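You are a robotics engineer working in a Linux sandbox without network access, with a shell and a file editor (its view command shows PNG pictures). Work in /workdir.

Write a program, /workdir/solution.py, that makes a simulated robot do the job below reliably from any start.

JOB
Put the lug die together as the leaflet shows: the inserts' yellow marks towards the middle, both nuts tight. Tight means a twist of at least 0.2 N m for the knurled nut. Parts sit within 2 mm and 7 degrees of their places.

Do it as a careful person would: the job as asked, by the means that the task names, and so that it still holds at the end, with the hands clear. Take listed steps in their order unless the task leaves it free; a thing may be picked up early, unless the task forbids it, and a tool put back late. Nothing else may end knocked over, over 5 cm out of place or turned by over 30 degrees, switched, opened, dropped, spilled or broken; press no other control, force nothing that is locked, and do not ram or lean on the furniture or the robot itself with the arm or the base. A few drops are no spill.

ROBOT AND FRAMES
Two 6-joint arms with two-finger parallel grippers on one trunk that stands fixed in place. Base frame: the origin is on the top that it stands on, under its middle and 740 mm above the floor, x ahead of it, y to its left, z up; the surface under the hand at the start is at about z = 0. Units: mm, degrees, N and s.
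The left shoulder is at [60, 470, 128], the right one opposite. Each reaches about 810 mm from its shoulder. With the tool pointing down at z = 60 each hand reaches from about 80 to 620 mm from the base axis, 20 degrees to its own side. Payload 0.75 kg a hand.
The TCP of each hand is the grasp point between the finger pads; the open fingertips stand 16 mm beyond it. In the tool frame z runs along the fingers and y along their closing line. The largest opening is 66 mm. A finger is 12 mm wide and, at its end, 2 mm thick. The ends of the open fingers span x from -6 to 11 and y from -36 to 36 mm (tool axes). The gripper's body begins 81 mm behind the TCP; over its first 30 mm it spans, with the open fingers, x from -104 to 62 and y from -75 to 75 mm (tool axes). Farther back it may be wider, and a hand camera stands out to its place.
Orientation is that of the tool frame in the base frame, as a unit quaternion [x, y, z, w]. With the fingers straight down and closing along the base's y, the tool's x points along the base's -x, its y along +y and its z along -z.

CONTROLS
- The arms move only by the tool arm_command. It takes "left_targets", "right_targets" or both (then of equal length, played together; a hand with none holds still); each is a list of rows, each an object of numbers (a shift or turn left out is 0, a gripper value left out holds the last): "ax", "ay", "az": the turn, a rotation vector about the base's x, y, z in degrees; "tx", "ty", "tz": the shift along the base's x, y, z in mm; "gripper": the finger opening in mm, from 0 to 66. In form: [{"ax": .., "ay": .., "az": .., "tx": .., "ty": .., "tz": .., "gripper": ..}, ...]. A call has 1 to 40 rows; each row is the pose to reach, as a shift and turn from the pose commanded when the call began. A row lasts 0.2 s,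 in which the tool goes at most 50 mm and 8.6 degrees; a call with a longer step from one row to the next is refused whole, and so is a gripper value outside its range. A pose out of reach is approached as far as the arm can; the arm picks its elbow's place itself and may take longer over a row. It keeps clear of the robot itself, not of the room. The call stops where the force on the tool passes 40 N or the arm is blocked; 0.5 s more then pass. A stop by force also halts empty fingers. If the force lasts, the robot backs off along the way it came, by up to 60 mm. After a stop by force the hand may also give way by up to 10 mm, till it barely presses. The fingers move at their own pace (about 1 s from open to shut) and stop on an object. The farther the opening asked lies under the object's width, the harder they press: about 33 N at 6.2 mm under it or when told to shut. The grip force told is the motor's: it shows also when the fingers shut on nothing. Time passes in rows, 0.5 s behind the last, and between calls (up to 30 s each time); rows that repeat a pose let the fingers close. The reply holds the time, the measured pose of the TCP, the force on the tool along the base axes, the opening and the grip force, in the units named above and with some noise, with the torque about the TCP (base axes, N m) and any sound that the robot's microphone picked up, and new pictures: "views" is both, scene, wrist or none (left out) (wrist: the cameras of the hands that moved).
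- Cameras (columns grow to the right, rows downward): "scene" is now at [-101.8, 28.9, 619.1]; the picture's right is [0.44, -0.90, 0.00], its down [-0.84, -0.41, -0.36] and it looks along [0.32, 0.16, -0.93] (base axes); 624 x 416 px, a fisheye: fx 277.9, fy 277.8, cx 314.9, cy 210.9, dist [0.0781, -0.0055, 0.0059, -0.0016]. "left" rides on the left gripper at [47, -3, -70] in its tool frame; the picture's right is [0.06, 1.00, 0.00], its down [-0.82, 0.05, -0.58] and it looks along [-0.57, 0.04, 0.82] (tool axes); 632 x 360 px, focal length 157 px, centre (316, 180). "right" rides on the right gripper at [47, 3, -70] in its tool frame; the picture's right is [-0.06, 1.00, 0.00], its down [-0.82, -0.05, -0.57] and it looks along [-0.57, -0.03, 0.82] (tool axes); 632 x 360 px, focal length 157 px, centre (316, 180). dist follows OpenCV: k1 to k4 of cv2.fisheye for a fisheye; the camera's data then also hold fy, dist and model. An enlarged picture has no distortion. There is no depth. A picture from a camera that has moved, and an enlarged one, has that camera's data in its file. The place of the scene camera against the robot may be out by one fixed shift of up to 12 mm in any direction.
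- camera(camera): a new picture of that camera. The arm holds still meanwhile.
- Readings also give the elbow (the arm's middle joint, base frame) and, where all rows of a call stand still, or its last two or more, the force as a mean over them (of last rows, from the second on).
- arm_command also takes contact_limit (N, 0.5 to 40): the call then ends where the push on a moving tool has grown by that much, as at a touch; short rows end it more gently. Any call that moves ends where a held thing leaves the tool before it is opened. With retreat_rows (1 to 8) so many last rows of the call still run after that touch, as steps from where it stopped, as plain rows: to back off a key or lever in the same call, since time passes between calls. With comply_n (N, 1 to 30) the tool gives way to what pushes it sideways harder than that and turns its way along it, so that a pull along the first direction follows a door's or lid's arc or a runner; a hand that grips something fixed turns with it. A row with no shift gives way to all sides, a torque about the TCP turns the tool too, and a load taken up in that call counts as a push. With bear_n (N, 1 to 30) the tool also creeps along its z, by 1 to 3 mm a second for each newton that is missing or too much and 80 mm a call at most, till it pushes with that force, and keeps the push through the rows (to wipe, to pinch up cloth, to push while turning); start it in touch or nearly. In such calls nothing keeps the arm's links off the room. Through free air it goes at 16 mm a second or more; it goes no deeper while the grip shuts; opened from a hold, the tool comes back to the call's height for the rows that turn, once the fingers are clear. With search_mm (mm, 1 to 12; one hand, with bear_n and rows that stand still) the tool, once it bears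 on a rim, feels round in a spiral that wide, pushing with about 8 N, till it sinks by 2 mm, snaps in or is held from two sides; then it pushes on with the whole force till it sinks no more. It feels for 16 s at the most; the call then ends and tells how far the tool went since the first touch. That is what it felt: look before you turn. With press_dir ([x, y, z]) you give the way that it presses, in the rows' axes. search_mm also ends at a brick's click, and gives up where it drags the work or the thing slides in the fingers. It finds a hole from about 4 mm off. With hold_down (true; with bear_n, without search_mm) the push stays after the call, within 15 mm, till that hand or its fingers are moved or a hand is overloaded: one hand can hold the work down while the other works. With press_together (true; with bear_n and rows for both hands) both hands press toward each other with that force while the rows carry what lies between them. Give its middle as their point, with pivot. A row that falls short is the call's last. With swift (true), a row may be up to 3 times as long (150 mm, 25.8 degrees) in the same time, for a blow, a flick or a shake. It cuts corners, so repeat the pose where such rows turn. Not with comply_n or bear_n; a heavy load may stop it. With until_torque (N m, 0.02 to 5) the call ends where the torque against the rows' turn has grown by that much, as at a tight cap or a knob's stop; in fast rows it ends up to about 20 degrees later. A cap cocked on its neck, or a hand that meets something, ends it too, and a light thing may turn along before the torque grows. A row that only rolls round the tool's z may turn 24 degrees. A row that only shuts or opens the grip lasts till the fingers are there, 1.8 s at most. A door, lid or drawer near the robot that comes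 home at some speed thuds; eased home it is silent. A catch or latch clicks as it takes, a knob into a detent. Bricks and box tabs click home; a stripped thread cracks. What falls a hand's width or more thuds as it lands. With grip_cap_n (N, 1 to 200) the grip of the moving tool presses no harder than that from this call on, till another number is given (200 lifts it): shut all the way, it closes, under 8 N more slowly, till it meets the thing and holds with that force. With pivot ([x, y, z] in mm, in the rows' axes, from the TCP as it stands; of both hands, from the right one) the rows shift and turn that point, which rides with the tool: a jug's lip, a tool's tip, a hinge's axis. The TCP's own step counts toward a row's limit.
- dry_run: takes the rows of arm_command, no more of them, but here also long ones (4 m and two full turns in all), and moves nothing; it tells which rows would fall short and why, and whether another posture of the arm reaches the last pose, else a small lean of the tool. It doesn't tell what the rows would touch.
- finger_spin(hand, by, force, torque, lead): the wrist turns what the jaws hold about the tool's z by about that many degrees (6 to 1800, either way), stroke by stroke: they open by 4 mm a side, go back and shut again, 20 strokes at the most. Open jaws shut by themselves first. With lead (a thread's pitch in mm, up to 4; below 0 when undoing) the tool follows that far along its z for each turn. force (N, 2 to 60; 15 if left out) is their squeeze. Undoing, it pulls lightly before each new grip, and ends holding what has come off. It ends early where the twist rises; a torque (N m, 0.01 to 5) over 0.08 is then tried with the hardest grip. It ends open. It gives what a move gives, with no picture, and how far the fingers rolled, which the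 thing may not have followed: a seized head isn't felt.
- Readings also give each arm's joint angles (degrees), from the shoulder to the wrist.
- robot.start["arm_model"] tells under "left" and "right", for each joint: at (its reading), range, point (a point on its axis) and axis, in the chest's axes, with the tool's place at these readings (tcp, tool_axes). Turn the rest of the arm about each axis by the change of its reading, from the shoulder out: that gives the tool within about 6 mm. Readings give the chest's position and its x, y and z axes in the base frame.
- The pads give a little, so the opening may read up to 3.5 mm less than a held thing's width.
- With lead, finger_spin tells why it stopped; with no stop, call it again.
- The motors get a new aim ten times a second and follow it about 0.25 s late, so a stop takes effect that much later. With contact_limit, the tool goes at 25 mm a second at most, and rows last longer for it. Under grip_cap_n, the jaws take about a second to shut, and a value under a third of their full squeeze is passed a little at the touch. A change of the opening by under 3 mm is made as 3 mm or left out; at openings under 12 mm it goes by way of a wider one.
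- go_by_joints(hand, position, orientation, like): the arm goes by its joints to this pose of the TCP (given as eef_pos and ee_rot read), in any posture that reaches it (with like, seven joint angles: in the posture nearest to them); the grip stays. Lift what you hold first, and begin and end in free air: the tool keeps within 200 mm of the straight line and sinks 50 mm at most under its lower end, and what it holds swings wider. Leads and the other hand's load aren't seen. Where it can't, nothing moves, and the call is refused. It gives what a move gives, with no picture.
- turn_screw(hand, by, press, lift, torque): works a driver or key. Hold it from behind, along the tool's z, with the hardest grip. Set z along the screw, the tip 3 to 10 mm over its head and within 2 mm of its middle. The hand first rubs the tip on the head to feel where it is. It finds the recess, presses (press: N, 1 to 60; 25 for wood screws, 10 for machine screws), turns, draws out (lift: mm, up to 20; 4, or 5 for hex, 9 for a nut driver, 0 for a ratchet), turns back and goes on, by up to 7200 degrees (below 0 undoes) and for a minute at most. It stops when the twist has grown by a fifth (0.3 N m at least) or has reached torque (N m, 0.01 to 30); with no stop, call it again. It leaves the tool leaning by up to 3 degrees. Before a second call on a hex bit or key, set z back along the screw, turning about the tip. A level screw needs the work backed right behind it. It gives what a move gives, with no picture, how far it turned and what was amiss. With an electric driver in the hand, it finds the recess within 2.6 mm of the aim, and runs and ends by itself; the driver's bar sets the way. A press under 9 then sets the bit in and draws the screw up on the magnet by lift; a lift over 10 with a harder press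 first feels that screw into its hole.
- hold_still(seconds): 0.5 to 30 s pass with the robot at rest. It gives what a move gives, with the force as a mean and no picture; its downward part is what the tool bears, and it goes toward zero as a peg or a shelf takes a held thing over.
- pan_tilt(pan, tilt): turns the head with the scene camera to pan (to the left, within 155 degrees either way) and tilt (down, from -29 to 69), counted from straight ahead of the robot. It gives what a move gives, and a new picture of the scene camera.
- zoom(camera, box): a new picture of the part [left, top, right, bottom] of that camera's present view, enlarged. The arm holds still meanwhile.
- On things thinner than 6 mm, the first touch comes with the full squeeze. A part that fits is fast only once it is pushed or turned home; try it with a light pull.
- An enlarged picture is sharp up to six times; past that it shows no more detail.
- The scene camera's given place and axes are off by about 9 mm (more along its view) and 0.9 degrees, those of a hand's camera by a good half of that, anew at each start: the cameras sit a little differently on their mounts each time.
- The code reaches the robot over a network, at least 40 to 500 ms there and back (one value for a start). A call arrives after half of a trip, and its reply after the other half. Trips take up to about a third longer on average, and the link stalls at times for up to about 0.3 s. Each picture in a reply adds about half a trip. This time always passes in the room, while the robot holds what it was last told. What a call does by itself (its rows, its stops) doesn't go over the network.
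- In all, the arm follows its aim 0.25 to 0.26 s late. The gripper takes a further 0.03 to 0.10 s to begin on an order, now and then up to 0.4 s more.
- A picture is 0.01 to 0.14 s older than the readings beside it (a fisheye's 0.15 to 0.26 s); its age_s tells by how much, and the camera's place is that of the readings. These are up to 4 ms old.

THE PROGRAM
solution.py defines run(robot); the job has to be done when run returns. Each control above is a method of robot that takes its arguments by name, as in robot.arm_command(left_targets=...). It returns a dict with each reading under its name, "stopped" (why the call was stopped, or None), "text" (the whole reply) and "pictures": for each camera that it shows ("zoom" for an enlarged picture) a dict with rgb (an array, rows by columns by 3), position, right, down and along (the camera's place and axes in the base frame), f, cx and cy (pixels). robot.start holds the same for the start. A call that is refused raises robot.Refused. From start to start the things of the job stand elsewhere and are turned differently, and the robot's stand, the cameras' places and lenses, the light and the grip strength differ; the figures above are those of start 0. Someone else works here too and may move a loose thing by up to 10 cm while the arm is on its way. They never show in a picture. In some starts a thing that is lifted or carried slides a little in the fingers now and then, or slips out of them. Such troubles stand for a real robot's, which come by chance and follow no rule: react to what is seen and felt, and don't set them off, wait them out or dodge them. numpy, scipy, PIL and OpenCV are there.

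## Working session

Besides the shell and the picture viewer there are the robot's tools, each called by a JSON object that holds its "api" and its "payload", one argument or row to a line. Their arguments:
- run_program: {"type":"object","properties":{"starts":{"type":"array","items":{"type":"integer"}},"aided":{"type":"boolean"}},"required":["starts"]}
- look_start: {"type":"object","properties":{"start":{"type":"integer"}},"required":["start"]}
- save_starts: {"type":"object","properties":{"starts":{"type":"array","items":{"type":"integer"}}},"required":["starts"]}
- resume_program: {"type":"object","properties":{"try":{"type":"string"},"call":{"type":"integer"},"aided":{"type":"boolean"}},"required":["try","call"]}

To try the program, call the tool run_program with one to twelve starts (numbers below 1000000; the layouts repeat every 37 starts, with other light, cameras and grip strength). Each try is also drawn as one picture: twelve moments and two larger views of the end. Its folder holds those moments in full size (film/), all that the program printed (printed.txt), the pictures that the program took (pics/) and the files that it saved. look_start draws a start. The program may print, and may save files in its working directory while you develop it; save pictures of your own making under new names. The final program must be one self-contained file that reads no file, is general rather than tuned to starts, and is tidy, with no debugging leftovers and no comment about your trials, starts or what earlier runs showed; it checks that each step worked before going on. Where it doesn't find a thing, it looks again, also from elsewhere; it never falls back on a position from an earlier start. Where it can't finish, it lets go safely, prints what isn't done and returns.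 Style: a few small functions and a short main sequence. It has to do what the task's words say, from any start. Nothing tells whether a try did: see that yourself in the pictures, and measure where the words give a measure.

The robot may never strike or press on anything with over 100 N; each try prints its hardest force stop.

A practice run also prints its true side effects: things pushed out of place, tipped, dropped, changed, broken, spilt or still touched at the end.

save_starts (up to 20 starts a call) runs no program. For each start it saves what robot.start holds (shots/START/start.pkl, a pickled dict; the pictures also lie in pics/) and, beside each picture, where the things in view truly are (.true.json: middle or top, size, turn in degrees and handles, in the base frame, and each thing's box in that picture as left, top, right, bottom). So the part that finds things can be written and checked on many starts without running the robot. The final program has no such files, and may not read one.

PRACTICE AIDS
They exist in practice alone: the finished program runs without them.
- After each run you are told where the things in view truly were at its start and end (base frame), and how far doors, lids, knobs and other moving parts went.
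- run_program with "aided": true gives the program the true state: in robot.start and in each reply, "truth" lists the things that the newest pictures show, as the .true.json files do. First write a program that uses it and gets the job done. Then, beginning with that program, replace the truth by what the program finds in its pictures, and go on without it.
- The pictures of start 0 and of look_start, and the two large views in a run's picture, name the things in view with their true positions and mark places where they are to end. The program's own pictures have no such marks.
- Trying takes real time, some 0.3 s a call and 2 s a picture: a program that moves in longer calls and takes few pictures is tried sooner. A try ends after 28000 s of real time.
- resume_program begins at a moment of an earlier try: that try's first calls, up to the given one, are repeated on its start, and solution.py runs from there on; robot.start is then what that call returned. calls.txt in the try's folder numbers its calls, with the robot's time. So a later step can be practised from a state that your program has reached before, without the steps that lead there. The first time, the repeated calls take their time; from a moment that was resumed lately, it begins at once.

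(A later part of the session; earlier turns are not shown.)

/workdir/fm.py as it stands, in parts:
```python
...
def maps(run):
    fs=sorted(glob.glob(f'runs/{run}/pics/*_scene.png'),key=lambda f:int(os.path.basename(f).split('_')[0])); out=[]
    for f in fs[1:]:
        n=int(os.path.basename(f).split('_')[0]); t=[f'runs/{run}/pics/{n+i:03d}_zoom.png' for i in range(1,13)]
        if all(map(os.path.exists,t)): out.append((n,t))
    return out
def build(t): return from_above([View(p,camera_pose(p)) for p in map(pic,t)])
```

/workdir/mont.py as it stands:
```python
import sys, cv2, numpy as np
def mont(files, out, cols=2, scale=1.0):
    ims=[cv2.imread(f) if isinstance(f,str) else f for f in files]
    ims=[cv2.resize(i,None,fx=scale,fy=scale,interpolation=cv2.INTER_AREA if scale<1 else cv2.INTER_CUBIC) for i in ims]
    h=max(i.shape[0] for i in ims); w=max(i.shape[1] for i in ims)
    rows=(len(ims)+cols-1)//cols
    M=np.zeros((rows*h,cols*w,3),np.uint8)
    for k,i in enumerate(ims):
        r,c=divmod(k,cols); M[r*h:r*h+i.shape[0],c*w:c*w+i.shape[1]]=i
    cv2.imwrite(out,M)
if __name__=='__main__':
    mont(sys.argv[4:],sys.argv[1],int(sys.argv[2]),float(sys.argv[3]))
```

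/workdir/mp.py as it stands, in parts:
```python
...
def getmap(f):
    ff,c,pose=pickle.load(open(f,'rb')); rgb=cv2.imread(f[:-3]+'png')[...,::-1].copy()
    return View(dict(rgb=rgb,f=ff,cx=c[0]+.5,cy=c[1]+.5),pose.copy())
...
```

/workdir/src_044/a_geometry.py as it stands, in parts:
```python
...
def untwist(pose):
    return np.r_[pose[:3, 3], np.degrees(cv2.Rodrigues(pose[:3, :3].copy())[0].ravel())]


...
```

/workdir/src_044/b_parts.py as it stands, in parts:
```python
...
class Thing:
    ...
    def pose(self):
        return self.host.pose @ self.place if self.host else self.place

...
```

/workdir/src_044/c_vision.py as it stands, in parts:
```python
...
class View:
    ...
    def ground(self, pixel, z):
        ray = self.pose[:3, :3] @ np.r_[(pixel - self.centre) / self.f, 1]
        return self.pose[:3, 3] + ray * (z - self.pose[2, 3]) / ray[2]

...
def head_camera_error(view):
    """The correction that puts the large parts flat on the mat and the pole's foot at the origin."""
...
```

```bash
cd /workdir; sed -n 330,640p src/e_job.py; cat src/z_dev.py mk.sh fin.sh ed.py fm.py
```

```text
            guide.place = level(self.locate_guest(view, pose, guide, (.4, .4, .05, .05, .05, .5))[0], guide.place[2, 3])
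            place = guide.place @ inv(seat.guide.place) @ place
        return pose @ place @ turn

    def put_in(self, arm, seat, turn):
        """Tries with a fresh aim each time; a part that jams on its studs is set level there instead."""
        part, jammed = arm.load[0], False
        seat.part = part
        for offset in (0, 0), (0, 0), (1, 0), (-1, 0), (0, .8), (0, -.8), (1.8, 0), (-1.8, 0):
            if jammed:
                self.check_hold(arm)
                goal = target @ inv(arm.load[1])
                arm.move(raised(goal, arm.miss(goal)[2] + 4))
            else:
                target = self.aim_at(arm, seat, turn) @ at(*offset)
                goal = target @ inv(arm.load[1])
                approach(arm, goal, seat)
            part.host, part.place = self.base, seat.place
            height = work_in(arm, goal, seat)
            if height < seat.home:
                self.base.guests.append(part)
                return let_go(arm)
            jammed = height < seat.gates[0] - 8
            if not jammed:
                arm.move(raised(goal, seat.gates[0] + 14))
        raise Trouble(f'the {seat.name} does not go in')

    def shows_seated(self, arm, seat):
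        pose, view = self.locate(arm, self.base, apply(self.base.pose, seat.place[:3, 3]))
        place, met = self.locate_guest(view, pose, seat.part, (1, 1, 1, 1, 1, 2))
        off = between(seat.place, place)
        return met > .47 and norm(off[:3]) < 2.6 and norm(off[3:5]) < 6

    def is_seated(self, seat):
        """Looks whether the part is in its seat: from where the hand is, and in doubt from elsewhere."""
        if self.out and self.shows_seated(self.out[0], seat):
            return True
        point = apply(self.base.pose, seat.place[:3, 3])
        arm, poses = max(((arm, self.vantages(arm, point, 85)) for arm in self.arms), key=lambda pair: len(pair[1]))
        self.park(arm)
        for pose in poses[::len(poses) // 4 + 1]:
            arm.travel(pose, self.fixtures, gripper=66)
            if self.shows_seated(arm, seat):
                return True
        return False

    def put_down(self, arm, onward=None):
        """Sets the held part on the mat, where it can be picked up again."""
        part, held = arm.load
        for spot in self.free_spots(part, onward):
            cost, pose = self.best_turn(arm, part, spot, inv(held), self.obstacles(spot), arm.mass)
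            if cost < AWKWARD:
                goal = pose @ inv(held)
                arm.travel(raised(goal, part.kind.hover), self.fixtures)
                arm.sink(goal, -9, (2,))
                part.host, part.place = None, level(arm.tool() @ held)
                self.things.append(part)
                return let_go(arm)
        raise Trouble(f'there is no place to set the {part.name} down')

    def fetch(self, name, pose):
        """Picks up the part that is easiest to bring to pose, if need be by way of the mat."""
        parts = sorted(self.named(name) or self.scout(name), key=lambda part: norm(part.pose[:3, 3] - pose[:3, 3]))
        best, part = min(((self.plan(part, pose), part) for part in parts[:2]), key=lambda pair: pair[0][0])
        hard = best[0] >= (np.inf if part.kind.tips < 0 else 2 * AWKWARD)
        for spot in islice(self.free_spots(part, pose), 60 * hard):
            detour = self.plan(part, spot, crosswise=True)
            if detour[1]:
                best = detour if detour[0] + 5 < best[0] else best
                break
        _, arm, *how = best
        if not arm:
            raise Trouble(f'the {name} is out of reach')
        self.pick(arm, part, *how)

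    def bring(self, seat):
        pose = self.base.pose @ raised(seat.place, seat.drop)
        for _ in range(4):
            if not self.laden:
                self.fetch(seat.name, pose)
            for arm in self.laden:
                self.park(arm)
                part, held = arm.load
                cost, target = self.best_turn(arm, part, pose, inv(held), self.obstacles(pose), arm.mass)
                if cost < AWKWARD + 10 and part.kind.span(held) == part.kind.width:
                    return self.put_in(arm, seat, inv(pose) @ target)
                self.put_down(arm, pose)
        raise Trouble(f'the {seat.name} cannot be brought to the die')

    def fill(self, seat):
        if seat.part not in self.base.guests:
            self.bring(seat)
        if not self.is_seated(seat):
            self.base.guests.remove(seat.part)
            raise Trouble(f'the {seat.name} has not stayed in its place')

    # ------------------------------------------------------------ the die's own place

    def tracks(self):
        """Clear ways to pull the base straight by a stud, as lists of its poses with that stud ahead."""
        clear = self.clearance_test(self.base)
        for end, bearing in product(HALF_TURN, range(-50, 51, 2)):
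            track = [self.base.pose @ at(yaw=end)]
            way = (track[0] @ at(yaw=bearing))[:3, 0]
            while len(track) < 30:
                swing = at(63) @ at(yaw=5 * way @ track[-1][:3, 1]) @ at(-63)
                track = [*track, frame(10 * way) @ track[-1] @ swing]
                if clear(track[-1]):
                    yield track
                elif len(track) > 3:
                    break

    def tow(self, start, end):
        """Pulls the base from one pose towards the other, with a finger behind the stud that goes ahead."""
        holds = [at(63, 0, 36, 90 * s) @ DOWN @ at(-PAD, 0, -TIP) for s in BOTH]
        arm, hold = max(product(self.arms, holds), key=lambda how: min(how[0].slack(pose @ how[1]) for pose in (start, end)))
        self.park(arm)
        self.base.place = start
        arm.travel(raised(start @ hold, 80), self.fixtures, gripper=17)
        grip = self.locate(arm, self.base, enough=.7)[0] @ hold
        arm.move(raised(grip, 66))
        if arm.sink(grip) > 4:
            raise Trouble('the fingers do not get round the stud')
        arm.grip(0)
        arm.nudge(*np.linspace((0, 0, 6, 0, 0, 0), between(grip, raised(end @ hold, 14)), 30))
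        self.base.place = level(arm.tool() @ inv(hold))
        arm.nudge(-5 * end[:3, 0])
        arm.grip(17)
        arm.lift(80)
        self.locate(arm, self.base, enough=.7)

    def draw_die_near(self):
        """Pulls the bare base to the middle if the washers cannot be brought to it straight from their rest."""
        studs = [self.base.pose @ at(63 * s, 0, 76) for s in BOTH]
        if all(self.plan(washer, stud)[0] < 15 for washer, stud in zip(self.named('washer'), studs)):
            return
        for _ in range(6):
            track = min(self.tracks(), key=lambda track: norm(track[-1][:2, 3] - HANDY) + 4 * len(track), default=[])
            if len(track) < 4:
                return
            self.tow(track[0], track[:8][-1])

    # ------------------------------------------------------------ tightening

    def free_arc(self, arm, nut, grip):
        """The longest run of the last joint's angles at which the open hand round the nut touches nothing."""
        if norm(arm.stretch(raised(grip, 50))) > 600 or arm.elbow_room(arm.joints(raised(grip, 50))) < 0:
            return []
        q, points, hand = arm.joints(grip), self.obstacles(grip, nut), arm.body(nut.kind.opening())
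        arcs = groupby(range(-160 * arm.sign, 161 * arm.sign, 10 * arm.sign),
                       lambda angle: hand.distance(apply(inv(arm.tool(np.r_[q[:5], angle])), points)) > 4)
        return max((list(arc)[::-1] for free, arc in arcs if free), key=len, default=[])

    def tighten(self, seat):
        """Takes the arm that has most room to the nut, runs it down, and looks that it is down."""
        nut, over = seat.part, at(*seat.place[:2, 3], NUT_SEATED + 13.5) @ DOWN @ at(z=-TIP)
        arcs = {arm: self.free_arc(arm, nut, self.base.pose @ over) for arm in self.arms}
        arm = max(arcs, key=lambda arm: min(len(arcs[arm]), 25) * 20 - norm(arm.stretch(nut.pose @ DOWN)))
        if len(arcs[arm]) < 5:
            raise Trouble('there is no room to turn the nut')
        first, *_, last = arcs[arm]
        self.park(arm)
        arm.travel(raised(rolled(arm, self.base.pose @ over, first), 46), self.fixtures, gripper=nut.kind.opening())
        grip = rolled(arm, self.locate(arm, self.base, nut.pose[:3, 3])[0] @ over, first)
        arm.move(raised(grip, 36))
        torque = run_down(arm, nut, grip, first, last)
        arm.lift(46)
        nut.place = seat.place = level(seat.place, NUT_SEATED)
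        if not self.is_seated(seat):
            raise Trouble('the nut is not down on its washer')
        print(f'A nut is tight at {torque:.2f} N m')

    # ------------------------------------------------------------ troubles

    def recover(self):
        """Lifts the hands clear, notes what has slipped out of them, and maps the table anew."""
        for arm in self.out:
            if arm.load:
                arm.grip(0)
                part, held = arm.load
                if not arm.grips(part, held):
                    arm.load = None
                    if part.host:
                        part.host.guests.append(part)  # it may have dropped into the holes that it was over
            if not arm.load:
                arm.grip(min(66, arm.gap + 10))
            arm.lift(40)
        self.survey()

    def attempt(self, step, *details):
        for tries_left in (4, 3, 2, 1, 0):
            try:
                if tries_left < 4:
                    self.recover()
                return step(*details)
            except Exception as trouble:
                if not tries_left:
                    raise
                print(f'Trying again: {trouble}')

    def leave(self):
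        """Sets down what is still held and takes the hands clear."""
        for arm in self.laden:
            self.put_down(arm)
        self.park()


def approach(arm, goal, seat):
    """Brings the load over its seat, if need be from the side, so that it pushes a loose neighbour away."""
    way = (goal @ arm.load[1])[:2, 0]
    start = at(*way * -seat.aside) @ goal
    arm.move(raised(start, max(seat.gates[0] + 12, arm.miss(goal)[2])))
    if seat.aside:
        arm.sink(start, seat.gates[0] - 3, seat.gates)
        arm.slide(goal, way, seat.gates[0] - 2)


def work_in(arm, goal, seat):
    """Lowers the load into its seat, rubbing it about where it is held up; gives the height that is left."""
    for radius in (*seat.rubs, 0):
        height = arm.sink(goal, seat.drop or -6, seat.gates)
        if height < seat.home or not radius:
            return height
        arm.rub(radius)


def let_go(arm):
    """Opens the fingers and lifts them clear."""
    (part, held), arm.load = arm.load, None
    arm.grip(part.kind.opening(held))
    arm.lift(part.kind.hover)


def rolled(arm, pose, angle):
    """The pose turned about its z so that the last joint stands at this angle."""
    return arm.tool(np.r_[arm.joints(pose)[:5], angle])


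def centre(arm, goal, within):
    for _ in range(3):
        if norm(arm.miss(goal)) > within:
            arm.move(goal)


def take_nut(arm, nut, grip):
    centre(arm, grip, 1.2)
    arm.grip(0)
    if not arm.grips(nut):
        raise Trouble('the nut was not gripped')


def wring(arm, nut, grip):
    """Twists the nut on in short steps, from three grips spread over a tooth of its knurl; gives the top torque."""
    torques = []
    for _ in range(3):
        take_nut(arm, nut, rolled(arm, grip, arm.q[5]) @ at(-2))
        for _ in range(3):
            arm.roll(arm.q[5] - 4.5 * arm.sign)
            torques.append(arm.torque)
        arm.grip(nut.kind.opening())
    return max(torques)


def run_down(arm, nut, seated_grip, first, last):
    """Strokes from the wrist angle first to last, until the nut bears and takes the full twist; gives that twist."""
    friction, grip = [.05], raised(seated_grip, nut.place[2, 3] - NUT_SEATED)
    arm.sink(grip)
    for _ in range(3500 // abs(last - first) + 6):
        take_nut(arm, nut, grip)
        arm.nudge((0, 0, -4))
        bears = arm.roll(last, 9, until_torque=.12)
        friction += [] if bears else [arm.torque]
        nut.place = level(nut.place, max(NUT_SEATED, nut.place[2, 3] - PITCH * abs(arm.q[5] - first) / 360))
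        grip = raised(seated_grip, nut.place[2, 3] - NUT_SEATED)
        arm.nudge((0, 0, 4))
        arm.grip(nut.kind.opening())
        centre(arm, rolled(arm, grip, arm.q[5]), 3.5)
        arm.roll(first)
        if bears:
            torque = wring(arm, nut, grip) - np.median(friction)
            if torque > TIGHT:
                return torque
            arm.roll(first)
    raise Trouble('the nut does not get tight')


def run(robot):
    cell, seats = Cell(robot), leaflet_steps()
    steps = [('find the parts', cell.survey),
             *[(f'calibrate the {arm.side} arm', cell.calibrate, arm) for arm in cell.arms],
             ('bring the die base within reach', cell.draw_die_near),
             *[(f'put in the {seat.name}', cell.fill, seat) for seat in seats],
             *[('tighten the nut', cell.tighten, seat) for seat in seats[-2:]]]
    try:
        while steps:
            cell.attempt(*steps[0][1:])
            steps.pop(0)
    except Exception as trouble:
        print(f'Stopped: {trouble}. Not done:', '; '.join(step[0] for step in steps))
    try:
        cell.attempt(cell.leave)
    except Exception as trouble:
        print(f'The hands are not clear: {trouble}')


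# ================================================================ development hooks
import os, pickle, sys, time, traceback, json
np.set_printoptions(precision=2, suppress=True, linewidth=200)
class Overtime(BaseException): pass
T0 = time.time()
class Rec:
    def __init__(s, robot):
        s.r, s.start, s.Refused, s.n, s.log, s.last, s.real = robot, robot.start, robot.Refused, 0, [], {}, 0
    def __getattr__(s, name):
        f = getattr(s.r, name)
        def g(**k):
            if s.n > 2100 or time.time() - T0 > 5400: raise Overtime
            t = time.time(); o = f(**k); s.n += 1; s.real += time.time() - t; s.last.update(o)
            if 'sound' in o.get('text', '') or o.get('stopped') and 'search_mm' not in k:
                P('  !!', name, o.get('stopped'), [l for l in o['text'].split('\n') if 'sound' in l])
            if 'truth' in o and o.get('pictures'): s.truth = o['truth']
            if s.n % 50 == 0: pickle.dump(s.log, open('log.pkl', 'wb'))
            s.log.append((s.n, name, k, {a: b for a, b in o.items() if a not in ('pictures', 'text')}))
            return o
        return g
R = None; NF = [0]; TAG = ['']
def P(*a):
    with open('dev.txt', 'a') as f: print(f'[{R.n}]', *a, file=f)
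def draw(view, items):
    im = view.rgb[..., ::-1].copy()
    for k, (shape, T) in enumerate(items):
        for p in view.visible(shape, T)[1]: cv2.circle(im, tuple(np.round(p * 8).astype(int).tolist()), 4, [(255, 0, 255), (0, 255, 0)][k], -1, cv2.LINE_AA, 3)
    return im
_fit = View.fit; HOLD = []
def fit(s, shape, prior, sigma, reach=0, yaws=(0,)):
    pose, met = _fit(s, shape, prior, sigma, reach, yaws)
    if s.rgb.shape[0] < 400:
        who = sys._getframe(1).f_code.co_name
        if who == 'check_hold':
            HOLD.append((met, s, shape, prior, sigma, pose)); return pose, met
        NF[0] += 1; name = f'fits/{R.n:04d}_{NF[0]:03d}_{who}'
        os.makedirs('fits', exist_ok=True); cv2.imwrite(name + '.jpg', draw(s, [(shape, pose)]))
        if who != 'find': P(f'  fit {NF[0]} {who} met {met:.2f} n {len(s.visible(shape, pose)[0])} f {s.f:.0f}', untwist(inv(prior) @ pose))
        pickle.dump((R.n, s.f, s.centre, s.pose, [(b.__dict__, p) for b, p in s.blockers], shape.__dict__, prior, sigma, reach, yaws, pose, met), open(name + '.pkl', 'wb'))
        cv2.imwrite(f'fits/{R.n:04d}.png', s.rgb[..., ::-1])
    return pose, met
View.fit = fit
def wrap(owner, name, after=None, before=None):
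    f = getattr(owner, name) if owner else globals()[name]
    def g(*a, **k):
        n = R.n
        if before: before(*a, **k)
        o = f(*a, **k)
        if after: after(o, R.n - n, *a, **k)
        return o
    setattr(owner, name, g) if owner else globals().__setitem__(name, g)
def miss(arm, goal): return np.r_[arm.miss(goal), between(goal, arm.tool())[3:]]
GOAL = [None]; TRAIL = []
def sink_before(arm, goal, *a): GOAL[0] = goal; TRAIL.clear()
def sink_after(o, n, arm, goal, floor=0, gates=(0,)):
    gate = gates[0]
    near = [m for m in TRAIL if abs(m[2] - gate) < 2.2]
    P(f'  sink {o:.2f} in {n}', miss(arm, goal), 'F', R.last[arm.side + '_wrist_force'], 'gate', ' '.join('%.1f@%.1f' % (norm(m[:2]), m[2] - gate) for m in near) if arm.load else '')
wrap(Arm, 'sink', sink_after, sink_before)
wrap(Arm, 'nudge', lambda o, n, arm, *a: GOAL[0] is not None and TRAIL.append(arm.miss(GOAL[0])))
wrap(Arm, 'heave', lambda o, n, arm: P('  heave', arm.q), lambda arm: P('  heave from', arm.q, arm.strain(arm.q, arm.mass)))
wrap(Arm, 'rub', lambda o, n, arm, r: P(f'  rub {r}', miss(arm, GOAL[0]), 'F', R.last[arm.side + '_wrist_force']))
wrap(Cell, 'tow', lambda o, n, c, a, b: P('  towed', untwist(c.base.pose)[[0, 1, 5]]), lambda c, a, b: P('TOW', untwist(a)[[0, 1, 5]], untwist(b)[[0, 1, 5]]))
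wrap(Cell, 'scout', lambda o, n, c, name: P('SCOUT', name, o[0].pose[:2, 3]))
wrap(Arm, 'nudge', lambda o, n, arm, *a: len(a) == 30 and P('  pulled', apply(arm.tool(), (0, 0, TIP)), R.last[arm.side + '_wrist_force']))
wrap(Cell, 'put_down', None, lambda *a: P('PUTDOWN'))
wrap(Arm, 'grip', lambda o, n, arm, gap: P('  grip', gap, '->', arm.gap))
wrap(Arm, 'learn', lambda o, n, arm, s, p: len(s) > 7 and P('  learn', arm.error, 'rms %.2f' % arm.misfit(arm.error, s, p)[:-15].std()))
wrap(Cell, 'pick', None, lambda c, arm, part, grasp, source: P('PICK', arm.side, part.name, untwist(source)[[0, 1, 5]], 'lean %.0f' % np.degrees(np.arcsin(grasp[0, 2])), 'q', arm.joints(source @ grasp).round(), 'st %.0f' % norm(arm.stretch(source @ grasp))))
wrap(Cell, 'put_in', None, lambda c, arm, seat, turn: P('PUT', seat.name, seat.place[:3, 3], 'turn %.0f' % untwist(turn)[5]))
wrap(Cell, 'survey', lambda o, n, c: P('SURVEY', len(c.things), [(t.name[:3], *untwist(t.pose)[[0, 1, 5]].round().astype(int).tolist()) for t in c.things]))
def held_note(o, n, cell, arm):
    met, s, shape, prior, sigma, pose = HOLD[0]; got = arm.tool() @ arm.load[1]
    best = max(HOLD, key=lambda h: h[0]); chosen = min(HOLD, key=lambda h: norm(h[5] - got)); NF[0] += 1; name = f'fits/{R.n:04d}_{NF[0]:03d}_hold'
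    P(f'  hold {NF[0]} met {met:.2f} best {best[0]:.2f}', 'SLID' if chosen is not HOLD[0] else '', untwist(inv(prior) @ got), 'gap', arm.gap)
    cv2.imwrite(name + '.jpg', draw(s, [(shape, got)])); cv2.imwrite(f'fits/{R.n:04d}.png', s.rgb[..., ::-1])
    pickle.dump((R.n, s.f, s.centre, s.pose, [(b.__dict__, p) for b, p in s.blockers], shape.__dict__, prior, sigma, 0, (0,), got, met), open(name + '.pkl', 'wb'))
    HOLD.clear()
wrap(Cell, 'check_hold', held_note)
wrap(Arm, 'roll', lambda o, n, arm, *a, **k: P('  roll %.0f T %.2f' % (arm.q[5], arm.torque), apply(arm.tool(), (0, 0, TIP))))
wrap(Arm, 'slide', lambda o, n, arm, goal, way, floor: P(f'  slide in {n}', miss(arm, goal), 'along %.1f' % (arm.miss(goal)[:2] @ way), 'F', R.last[arm.side + '_wrist_force']))
wrap(None, 'wring', lambda o, n, arm, *a: P('  WRING %.2f in %d' % (o, n)))
wrap(Cell, 'shows_seated', lambda o, *a: o or P('NOT SEATED'), lambda *a: P('CHECK'))
wrap(Cell, 'recover', None, lambda *a: P('RECOVER'))
def noisy(name):
    f = getattr(Cell, name)
    def g(*a):
        try: return f(*a)
        except Exception as e: P('TROUBLE', name, type(e).__name__, str(e)[:200], '' if isinstance(e, Trouble) else traceback.format_exc()[-600:]); raise
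    setattr(Cell, name, g)
for name in ('draw_die_near', 'fill', 'tighten', 'calibrate', 'recover', 'survey'): noisy(name)
_pt = photograph_table
def photograph_table(robot, pan):
    view = _pt(robot, pan); cv2.imwrite(f'map{R.n:04d}.png', view.rgb[..., ::-1]); pickle.dump((view.f, view.centre, view.pose), open(f'map{R.n:04d}.pkl', 'wb')); return view
def save(cell, seats, k):
    start = {a: b for a, b in cell.robot.start.items()}
    robot = cell.robot; cell.robot = None
    for a in cell.arms: a.robot = None
    import io
    class Pk(pickle.Pickler):
        def persistent_id(s, o):
            if isinstance(o, Kind): return ('kind', next(n for n in KINDS if KINDS[n] is o))
            if isinstance(o, type) and o.__name__ in ('Cell', 'Arm', 'Thing', 'Seat', 'Shape'): return ('cls', o.__name__)
    with open(f'state{k:02d}.pkl', 'wb') as f: Pk(f).dump((cell, seats, k, robot.start, R.n))
    cell.robot = robot
    for a in cell.arms: a.robot = robot
def restore(path):
    class Up(pickle.Unpickler):
        def persistent_load(s, p): return KINDS[p[1]] if p[0] == 'kind' else globals()[p[1]]
    cell, seats, k, R.start, R.n = Up(open(path, 'rb')).load()
    cell.robot = R; cell.__dict__.setdefault('setbacks', [])
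    for a in cell.arms: a.robot = R
    for a in cell.arms: a.keep_out = apply(level(frame(a.pivots[0])), KEEP_OUT.points())
    old, seats = seats, leaflet_steps()
    for seat, was in zip(seats, old): seat.part, seat.place = was.part, was.place
    return cell, seats, k
def run(robot):
    global R
    R = Rec(robot); t0 = time.time()
    try:
        if 'experiment' in globals(): experiment(R); pickle.dump(R.log, open('log.pkl', 'wb')); return
        if RESUME: cell, seats, first = restore(RESUME)
        else:
            cell, seats, first = Cell(R), leaflet_steps(), 0
            cell.attempt(cell.survey)
            for arm in cell.arms if LAST else (): cell.attempt(cell.calibrate, arm)
            cell.attempt(cell.draw_die_near)
        steps = [(cell.fill, seat) for seat in seats] + [(cell.tighten, seat) for seat in seats[-2:]]
        for k in range(first, min(LAST, len(steps))):
            save(cell, seats, k); P(f'===== STEP {k} {steps[k][1].name} real {time.time() - t0:.0f} robot {R.real:.0f} sim {R.last.get("time_s")}')
            cell.attempt(*steps[k])
        save(cell, seats, LAST); P('end of steps'); cell.park()
    except Overtime: P('OVERTIME'); print('overtime')
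    except Exception:
        P(traceback.format_exc()[-700:]); print(traceback.format_exc()[-200:])
        with suppress(Exception): cell.attempt(cell.leave)
    pickle.dump(R.log, open('log.pkl', 'wb'))
#!/bin/bash
# usage: mk.sh LAST [RESUME_STATE]
cd /workdir; cat src/[a-e]_*.py src/z_dev.py > solution.py
echo "LAST = ${1:-99}" >> solution.py; echo "RESUME = '${2:+/workdir/runs/$2}'" >> solution.py
python3 -c "import ast;ast.parse(open('solution.py').read())" && wc -l solution.py
#!/bin/bash
cd /workdir; cat src/[a-e]_*.py | python3 -c "import sys; print(sys.stdin.read().rstrip())" > solution.py; python3 -c "import ast;ast.parse(open('solution.py').read())" && wc -l solution.py
def rep(path, old, new, count=1):
    s = open(path).read()
    assert s.count(old) >= 1, (path, old)
    assert count != 1 or s.count(old) == 1, ('many', path, old)
    open(path, 'w').write(s.replace(old, new))
def sub(path, start, end, new):
    s = open(path).read(); a = s.index(start); b = s.index(end, a + 1) if end else len(s)
    open(path, 'w').write(s[:a] + new + s[b:])
A, B, C, D, E, Z = ['/workdir/src/' + n + '.py' for n in ('a_geometry', 'b_parts', 'c_vision', 'd_arm', 'e_job', 'z_dev')]
from off import *
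import json
def pic(f):
    j=json.load(open(f[:-3]+'json')); j['rgb']=cv2.imread(f)[...,::-1].copy(); return j
def maps(run):
    fs=sorted(glob.glob(f'runs/{run}/pics/*_scene.png'),key=lambda f:int(os.path.basename(f).split('_')[0])); out=[]
    for f in fs[1:]:
        n=int(os.path.basename(f).split('_')[0]); t=[f'runs/{run}/pics/{n+i:03d}_zoom.png' for i in range(1,13)]
        if all(map(os.path.exists,t)): out.append((n,t))
    return out
def build(t): return from_above([View(p,camera_pose(p)) for p in map(pic,t)])
```

```bash
cd /workdir; cat off.py mp.py t1.py | head -120; ls runs | tail -30; ls runs/044_start27 runs/044_start34; cat runs/044_start27/printed.txt; cat runs/044_start34/printed.txt; ls shots | head -50
```

```text
import sys,time,pickle,glob,os
for f in sorted(glob.glob('/workdir/src/[a-e]_*.py')): exec(open(f).read())
from mont import mont
np.set_printoptions(precision=2,suppress=True,linewidth=200)
def mk(d):
    s=Shape(); s.__dict__.update(d); return s
def getfit(f):
    n,ff,c,pose,bl,sh,prior,sigma,reach,yaws,out,met=pickle.load(open(f,'rb'))
    v=View(dict(rgb=cv2.imread(os.path.dirname(f)+f'/{n:04d}.png')[...,::-1].copy(),f=ff,cx=c[0]+.5,cy=c[1]+.5),pose,[(mk(b),p) for b,p in bl])
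    return v,mk(sh),prior,sigma,reach,yaws,out,met,n
def draw(view, items, scale=1):
    im = cv2.resize(view.rgb[..., ::-1].copy(),None,fx=scale,fy=scale,interpolation=cv2.INTER_CUBIC)
    for k, (shape, T) in enumerate(items):
        for p in view.visible(shape, T)[1]: cv2.circle(im, tuple(np.round(((p+.5)*scale-.5) * 8).astype(int).tolist()), 4, [(255, 0, 255), (0, 255, 0)][k%2], -1, cv2.LINE_AA, 3)
    return im
class FakeRobot:
    def __init__(s,start): s.start=start
def start_of(run):
    return pickle.load(open(f'/workdir/shots/{int(run.split("start")[1])}/start.pkl','rb'))
def load_state(path):
    class Up(pickle.Unpickler):
        def persistent_load(s, p): return KINDS[p[1]] if p[0] == 'kind' else globals()[p[1]]
    cell, seats, k, start, n = Up(open(path, 'rb')).load(); cell.robot = FakeRobot(start)
    if 'fixtures' in cell.__dict__:
        f=cell.__dict__.pop('fixtures'); a=sum(len(s.points()) for s in ROBOT[1:])+len(POLE.points())+4*30; b=len(LEAFLET.points()); w=len(WALL.points())
        cell.standing=[s.points() for s in ROBOT]+[f[-2*w-b:-2*w],f[-2*w:-w],f[-w:]]
    cell.__dict__.setdefault('setbacks', [])
    for a in cell.arms: a.robot = cell.robot; a.keep_out = apply(level(frame(a.pivots[0])), KEEP_OUT.points())
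    return cell, seats, k, n
def trace(run, a, b, side, point=(PAD,0,TIP)):
    cell=load_state(sorted(glob.glob(f'runs/{run}/state*.pkl'))[-1])[0]; arm=cell.arms[side=='right']; T0=None
    for n,name,k,o in pickle.load(open(f'runs/{run}/log.pkl','rb')):
        if a<=n<=b and side+'_eef_pos' in o:
            arm.read(o); T=arm.tool(); T0=T if T0 is None else T0
            rows=k.get(side+'_targets',[{}]); last=np.array([rows[-1].get(x,0) for x in ('tx','ty','tz')])
            print(n,'%.1f'%o['time_s'],len(rows),last,'p',apply(T,point),'rot',between(T0,T)[3:],'F',o[side+'_wrist_force'],o[side+'_finger_gap'])
from off import *
from tr import things as tth
NAMES={'spacer rail':'rail','cavity insert':'insert','knurled nut':'nut','return spring':'spring'}
def getmap(f):
    ff,c,pose=pickle.load(open(f,'rb')); rgb=cv2.imread(f[:-3]+'png')[...,::-1].copy()
    return View(dict(rgb=rgb,f=ff,cx=c[0]+.5,cy=c[1]+.5),pose.copy())
def first_maps():
    out={}
    for run in sorted(glob.glob('runs/0[234]*_start*')):
        m=sorted(glob.glob(run+'/map00[01]*.pkl'))
        if m: out[run.split('start')[1]]=m[0]
    return out
WANT={name:k.count for name,k in KINDS.items() if k.face}
if __name__=='__main__':
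    M=first_maps(); print(len(M))
    rows=[]
    for s,f in M.items():
        v=getmap(f); w=warmth_of(v); leaf,th=read_table(v,WANT); row={}
        for t in th:
            l,b,z=t.kind.face; g=np.array([(x,y,z) for x in np.linspace(-.4,.4,9)*l for y in np.linspace(-.4,.4,7)*b])
            p=v.project(apply(t.pose,g)).astype(int); row.setdefault(t.name,[]).append(np.median(w[p[:,1],p[:,0]]))
        logs=np.log(v.rgb[::8,::8].astype('f4')+8); 
        print(s,len(th),'mat %.2f'%np.median(logs[...,0]-logs[...,2]),np.median(v.rgb[::8,::8].reshape(-1,3),0),' '.join(k[:3]+' '+'/'.join('%.2f'%x for x in r) for k,r in row.items()),flush=True)
from mp import *
from multiprocessing import Pool
def one(a):
    s,f=a; v=getmap(f)
    try:
        warmth = warmth_on_mat(v, find_leaflet(v))
        big=[(n[:3],round(t.pose[2,3],1)) for n,k in KINDS.items() if k.large for t in find_parts(v,warmth,n,1,NEAR_MAT)]
        e=head_camera_error(v); v.pose=e@v.pose; leaf=find_leaflet(v); th=read_table(v,leaf,WANT)
        return s,len(th),untwist(e),big,untwist(leaf)[[0,1,5]].round(),max(abs(t.pose[2,3]) for t in th).round(2)
    except Exception as x: return s,repr(x)
cv2.setNumThreads(1)
with Pool(2) as p:
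    for r in p.imap(one,list(first_maps().items())): print(*r,flush=True)
039_start23
039_start24
039_start53
039_start87
039_start91
039_start93
040_start117
040_start20
040_start21
040_start57
041_start117
041_start20
041_start57
042_start20
042_start57
042_start94
043_start20
043_start94
044_start25
044_start26
044_start27
044_start28
044_start29
044_start30
044_start31
044_start32
044_start33
044_start34
044_start35
044_start36
runs/044_start27:
calls.txt
film
film.png
pics
printed.txt
solution.py

runs/044_start34:
calls.txt
film
film.png
pics
printed.txt
solution.py
Trying again: no spring is in sight
Trying again: no spring is in sight
Trying again: no spring is in sight
Trying again: no spring is in sight
Stopped: no spring is in sight. Not done: put in the spring; put in the holder plate; put in the runner block; put in the insert; put in the insert; put in the sprue cone; put in the core pin; put in the core pin; put in the washer; put in the washer; put in the nut; put in the nut; tighten the nut; tighten the nut
Trying again: the left arm was stopped: stopped in row 7 (left hand): the held thing left the tool; the commanded pose is now the measured one
Trying again: the right arm was stopped: stopped in row 5 (right hand): the held thing left the tool; the commanded pose is now the measured one
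Trying again: the rail is not where it was
Trying again: the rail is not where it was
Trying again: the rail is not where it was
Stopped: the rail is not where it was. Not done: put in the rail; put in the ejector plate; put in the ejector pin; put in the ejector pin; put in the ejector pin; put in the ejector pin; put in the spring; put in the spring; put in the holder plate; put in the runner block; put in the insert; put in the insert; put in the sprue cone; put in the core pin; put in the core pin; put in the washer; put in the washer; put in the nut; put in the nut; tighten the nut; tighten the nut
0
1
10
11
12
13
14
15
16
17
18
19
2
3
4
5
6
7
8
9
91
93
```

View /workdir/t.png

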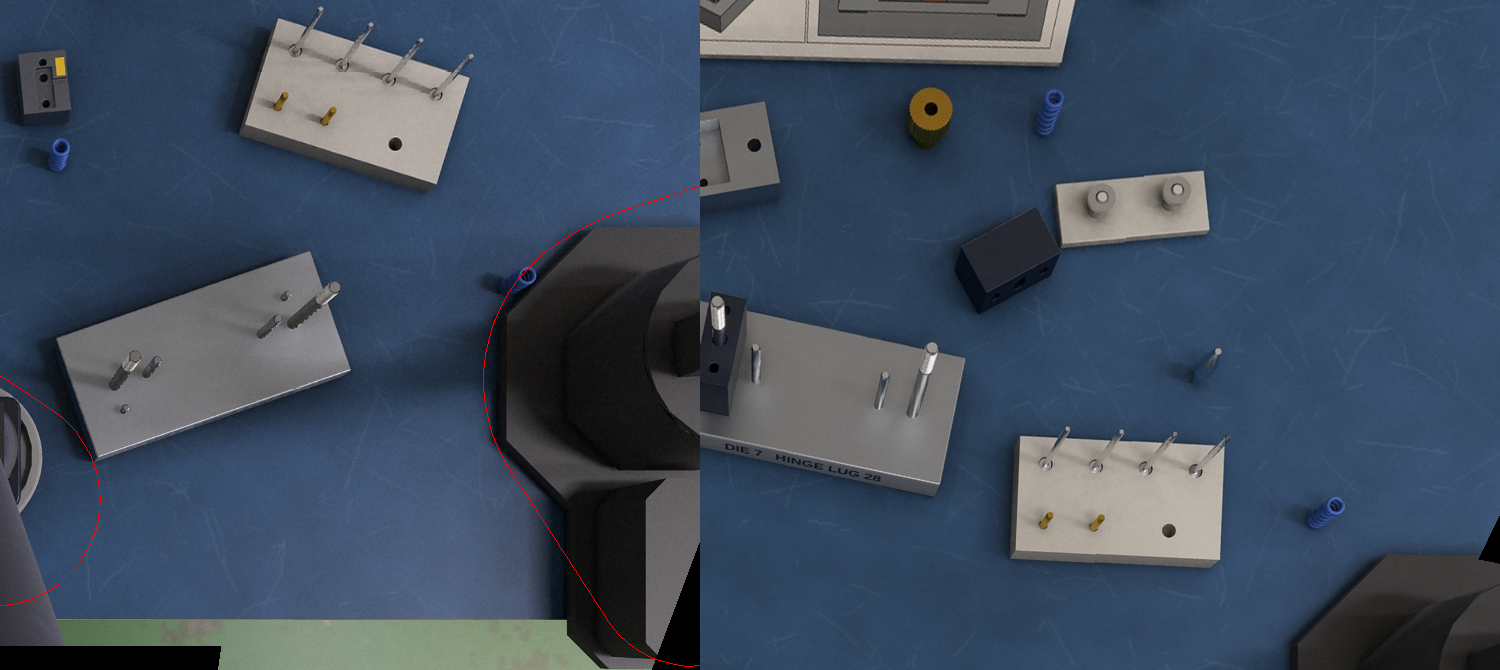

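```bash
cd /workdir; cat > a1.py <<'E'
from fm import *
ims=[]
for run in ('044_start27','044_start34'):
    ms=maps(run); print(run,[m[0] for m in ms])
    v=build(ms[0][1]); e=head_camera_error(v); v.pose=e@v.pose
    cv2.imwrite(f'v/map_{run}.png',v.rgb[...,::-1])
    pickle.dump((v.f,v.centre,v.pose),open(f'v/map_{run}.pkl','wb'))
    print(v.pose[:3,3], untwist(e))
    g=np.clip(v.rgb.astype('f4')*2.0,0,255).astype('u1')[...,::-1]
    ims.append(g)
cv2.imwrite('t.png',ims[0])
E
python3 a1.py; ls runs/044_start27/pics | head -30; ls runs/044_start27/pics | wc -l
```

```text
044_start27 [8, 21, 34, 614, 627, 640, 711, 724, 737, 807, 820, 833, 903, 916, 929]
[-105.25   12.58  643.49] [-18.07   9.86  18.78  -0.26   0.01  -0.  ]
044_start34 [155, 257, 270, 283, 309, 322, 335, 361, 374, 387, 413, 426, 439]
[-87.4   10.66 620.51] [ 7.82 -5.84 -2.89 -1.51 -0.75  0.  ]
000_left.json
000_left.png
000_right.json
000_right.png
000_scene.json
000_scene.png
008_scene.json
008_scene.png
009_zoom.json
009_zoom.png
010_zoom.json
010_zoom.png
011_zoom.json
011_zoom.png
012_zoom.json
012_zoom.png
013_zoom.json
013_zoom.png
014_zoom.json
014_zoom.png
015_zoom.json
015_zoom.png
016_zoom.json
016_zoom.png
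017_zoom.json
017_zoom.png
018_zoom.json
018_zoom.png
019_zoom.json
019_zoom.png
614
```

View /workdir/t.png

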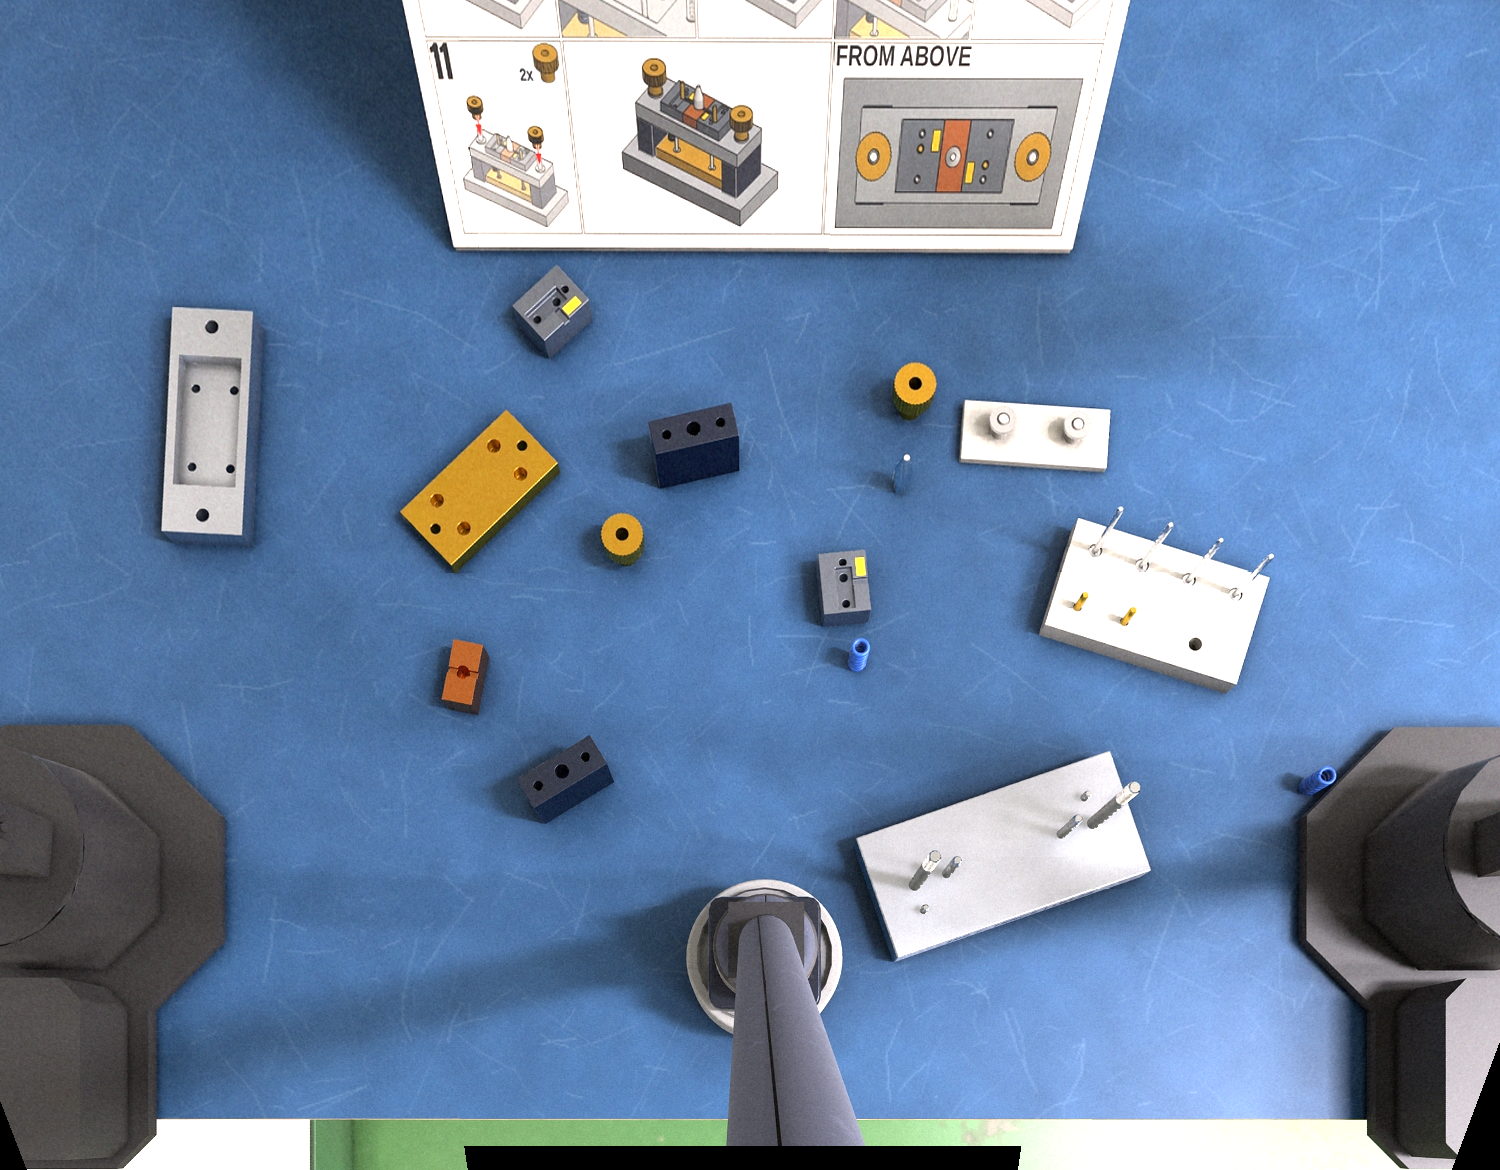

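```bash
cd /workdir; cat > a2.py <<'E'
from mp import *
v=getmap('v/map_044_start27.pkl')
for name,p in dict(r1=(1393,729),r2=(1306,815),r3=(1306,938),rb=(1299,822),rb2=(1299,935),r4=(1367,1008),r5=(1367,1135),boss1=(1366,850),boss2=(1366,915),blk=(1398,1005),blktop=(1446,1015),l1=(133,727),l2=(226,820),l3=(226,943),l4=(157,1008),l5=(157,1135),lb=(160,850),spring=(1325,776)).items():
    print(name,[v.ground(np.array(p,float),z)[:2].round() for z in (0,8,20,40,70)])
im=np.clip(v.rgb[650:1170,1200:1500].astype('f4')*3,0,255).astype('u1')[...,::-1]
a=cv2.resize(im,None,fx=2,fy=2)
sc=cv2.imread('runs/044_start27/film.png'); print(sc.shape)
fs=sorted(glob.glob('runs/044_start27/film/*')); print(fs)
cv2.imwrite('t.png',a)
E
python3 a2.py
```

```text
r1 [array([ 164., -433.]), array([ 161., -428.]), array([ 156., -420.]), array([ 148., -406.]), array([ 135., -385.])]
r2 [array([ 105., -373.]), array([ 102., -369.]), array([  98., -361.]), array([  92., -349.]), array([  82., -331.])]
r3 [array([  20., -373.]), array([  19., -369.]), array([  16., -361.]), array([  12., -349.]), array([   7., -331.])]
rb [array([ 100., -369.]), array([  98., -364.]), array([  94., -357.]), array([  87., -345.]), array([  78., -327.])]
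rb2 [array([  22., -369.]), array([  21., -364.]), array([  18., -357.]), array([  14., -345.]), array([   8., -327.])]
r4 [array([ -28., -416.]), array([ -29., -410.]), array([ -30., -402.]), array([ -33., -389.]), array([ -36., -369.])]
r5 [array([-115., -416.]), array([-115., -410.]), array([-115., -402.]), array([-115., -389.]), array([-114., -369.])]
boss1 [array([  81., -415.]), array([  79., -410.]), array([  75., -402.]), array([  69., -388.]), array([  61., -368.])]
boss2 [array([  36., -415.]), array([  34., -410.]), array([  32., -402.]), array([  27., -388.]), array([  21., -368.])]
blk [array([ -26., -437.]), array([ -27., -431.]), array([ -28., -423.]), array([ -31., -409.]), array([ -34., -388.])]
blktop [array([ -33., -470.]), array([ -34., -464.]), array([ -35., -455.]), array([ -37., -440.]), array([ -41., -418.])]
l1 [array([164., 432.]), array([161., 427.]), array([156., 419.]), array([147., 406.]), array([135., 386.])]
l2 [array([100., 368.]), array([ 98., 364.]), array([ 94., 357.]), array([ 88., 346.]), array([ 78., 330.])]
l3 [array([ 16., 368.]), array([ 15., 364.]), array([ 12., 357.]), array([  9., 346.]), array([  3., 330.])]
l4 [array([-28., 415.]), array([-29., 410.]), array([-31., 403.]), array([-33., 390.]), array([-37., 372.])]
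l5 [array([-115.,  416.]), array([-115.,  410.]), array([-115.,  403.]), array([-115.,  390.]), array([-114.,  372.])]
lb [array([ 80., 413.]), array([ 78., 408.]), array([ 74., 401.]), array([ 68., 389.]), array([ 60., 370.])]
spring [array([ 132., -387.]), array([ 129., -382.]), array([ 124., -374.]), array([ 117., -362.]), array([ 106., -343.])]
(1000, 1280, 3)
['runs/044_start27/film/00_0s.png', 'runs/044_start27/film/01_47s.png', 'runs/044_start27/film/02_102s.png', 'runs/044_start27/film/03_188s.png', 'runs/044_start27/film/04_303s.png', 'runs/044_start27/film/05_468s.png', 'runs/044_start27/film/06_676s.png', 'runs/044_start27/film/07_798s.png', 'runs/044_start27/film/08_898s.png', 'runs/044_start27/film/09_1018s.png', 'runs/044_start27/film/10_1128s.png', 'runs/044_start27/film/11_1235s.png']
```

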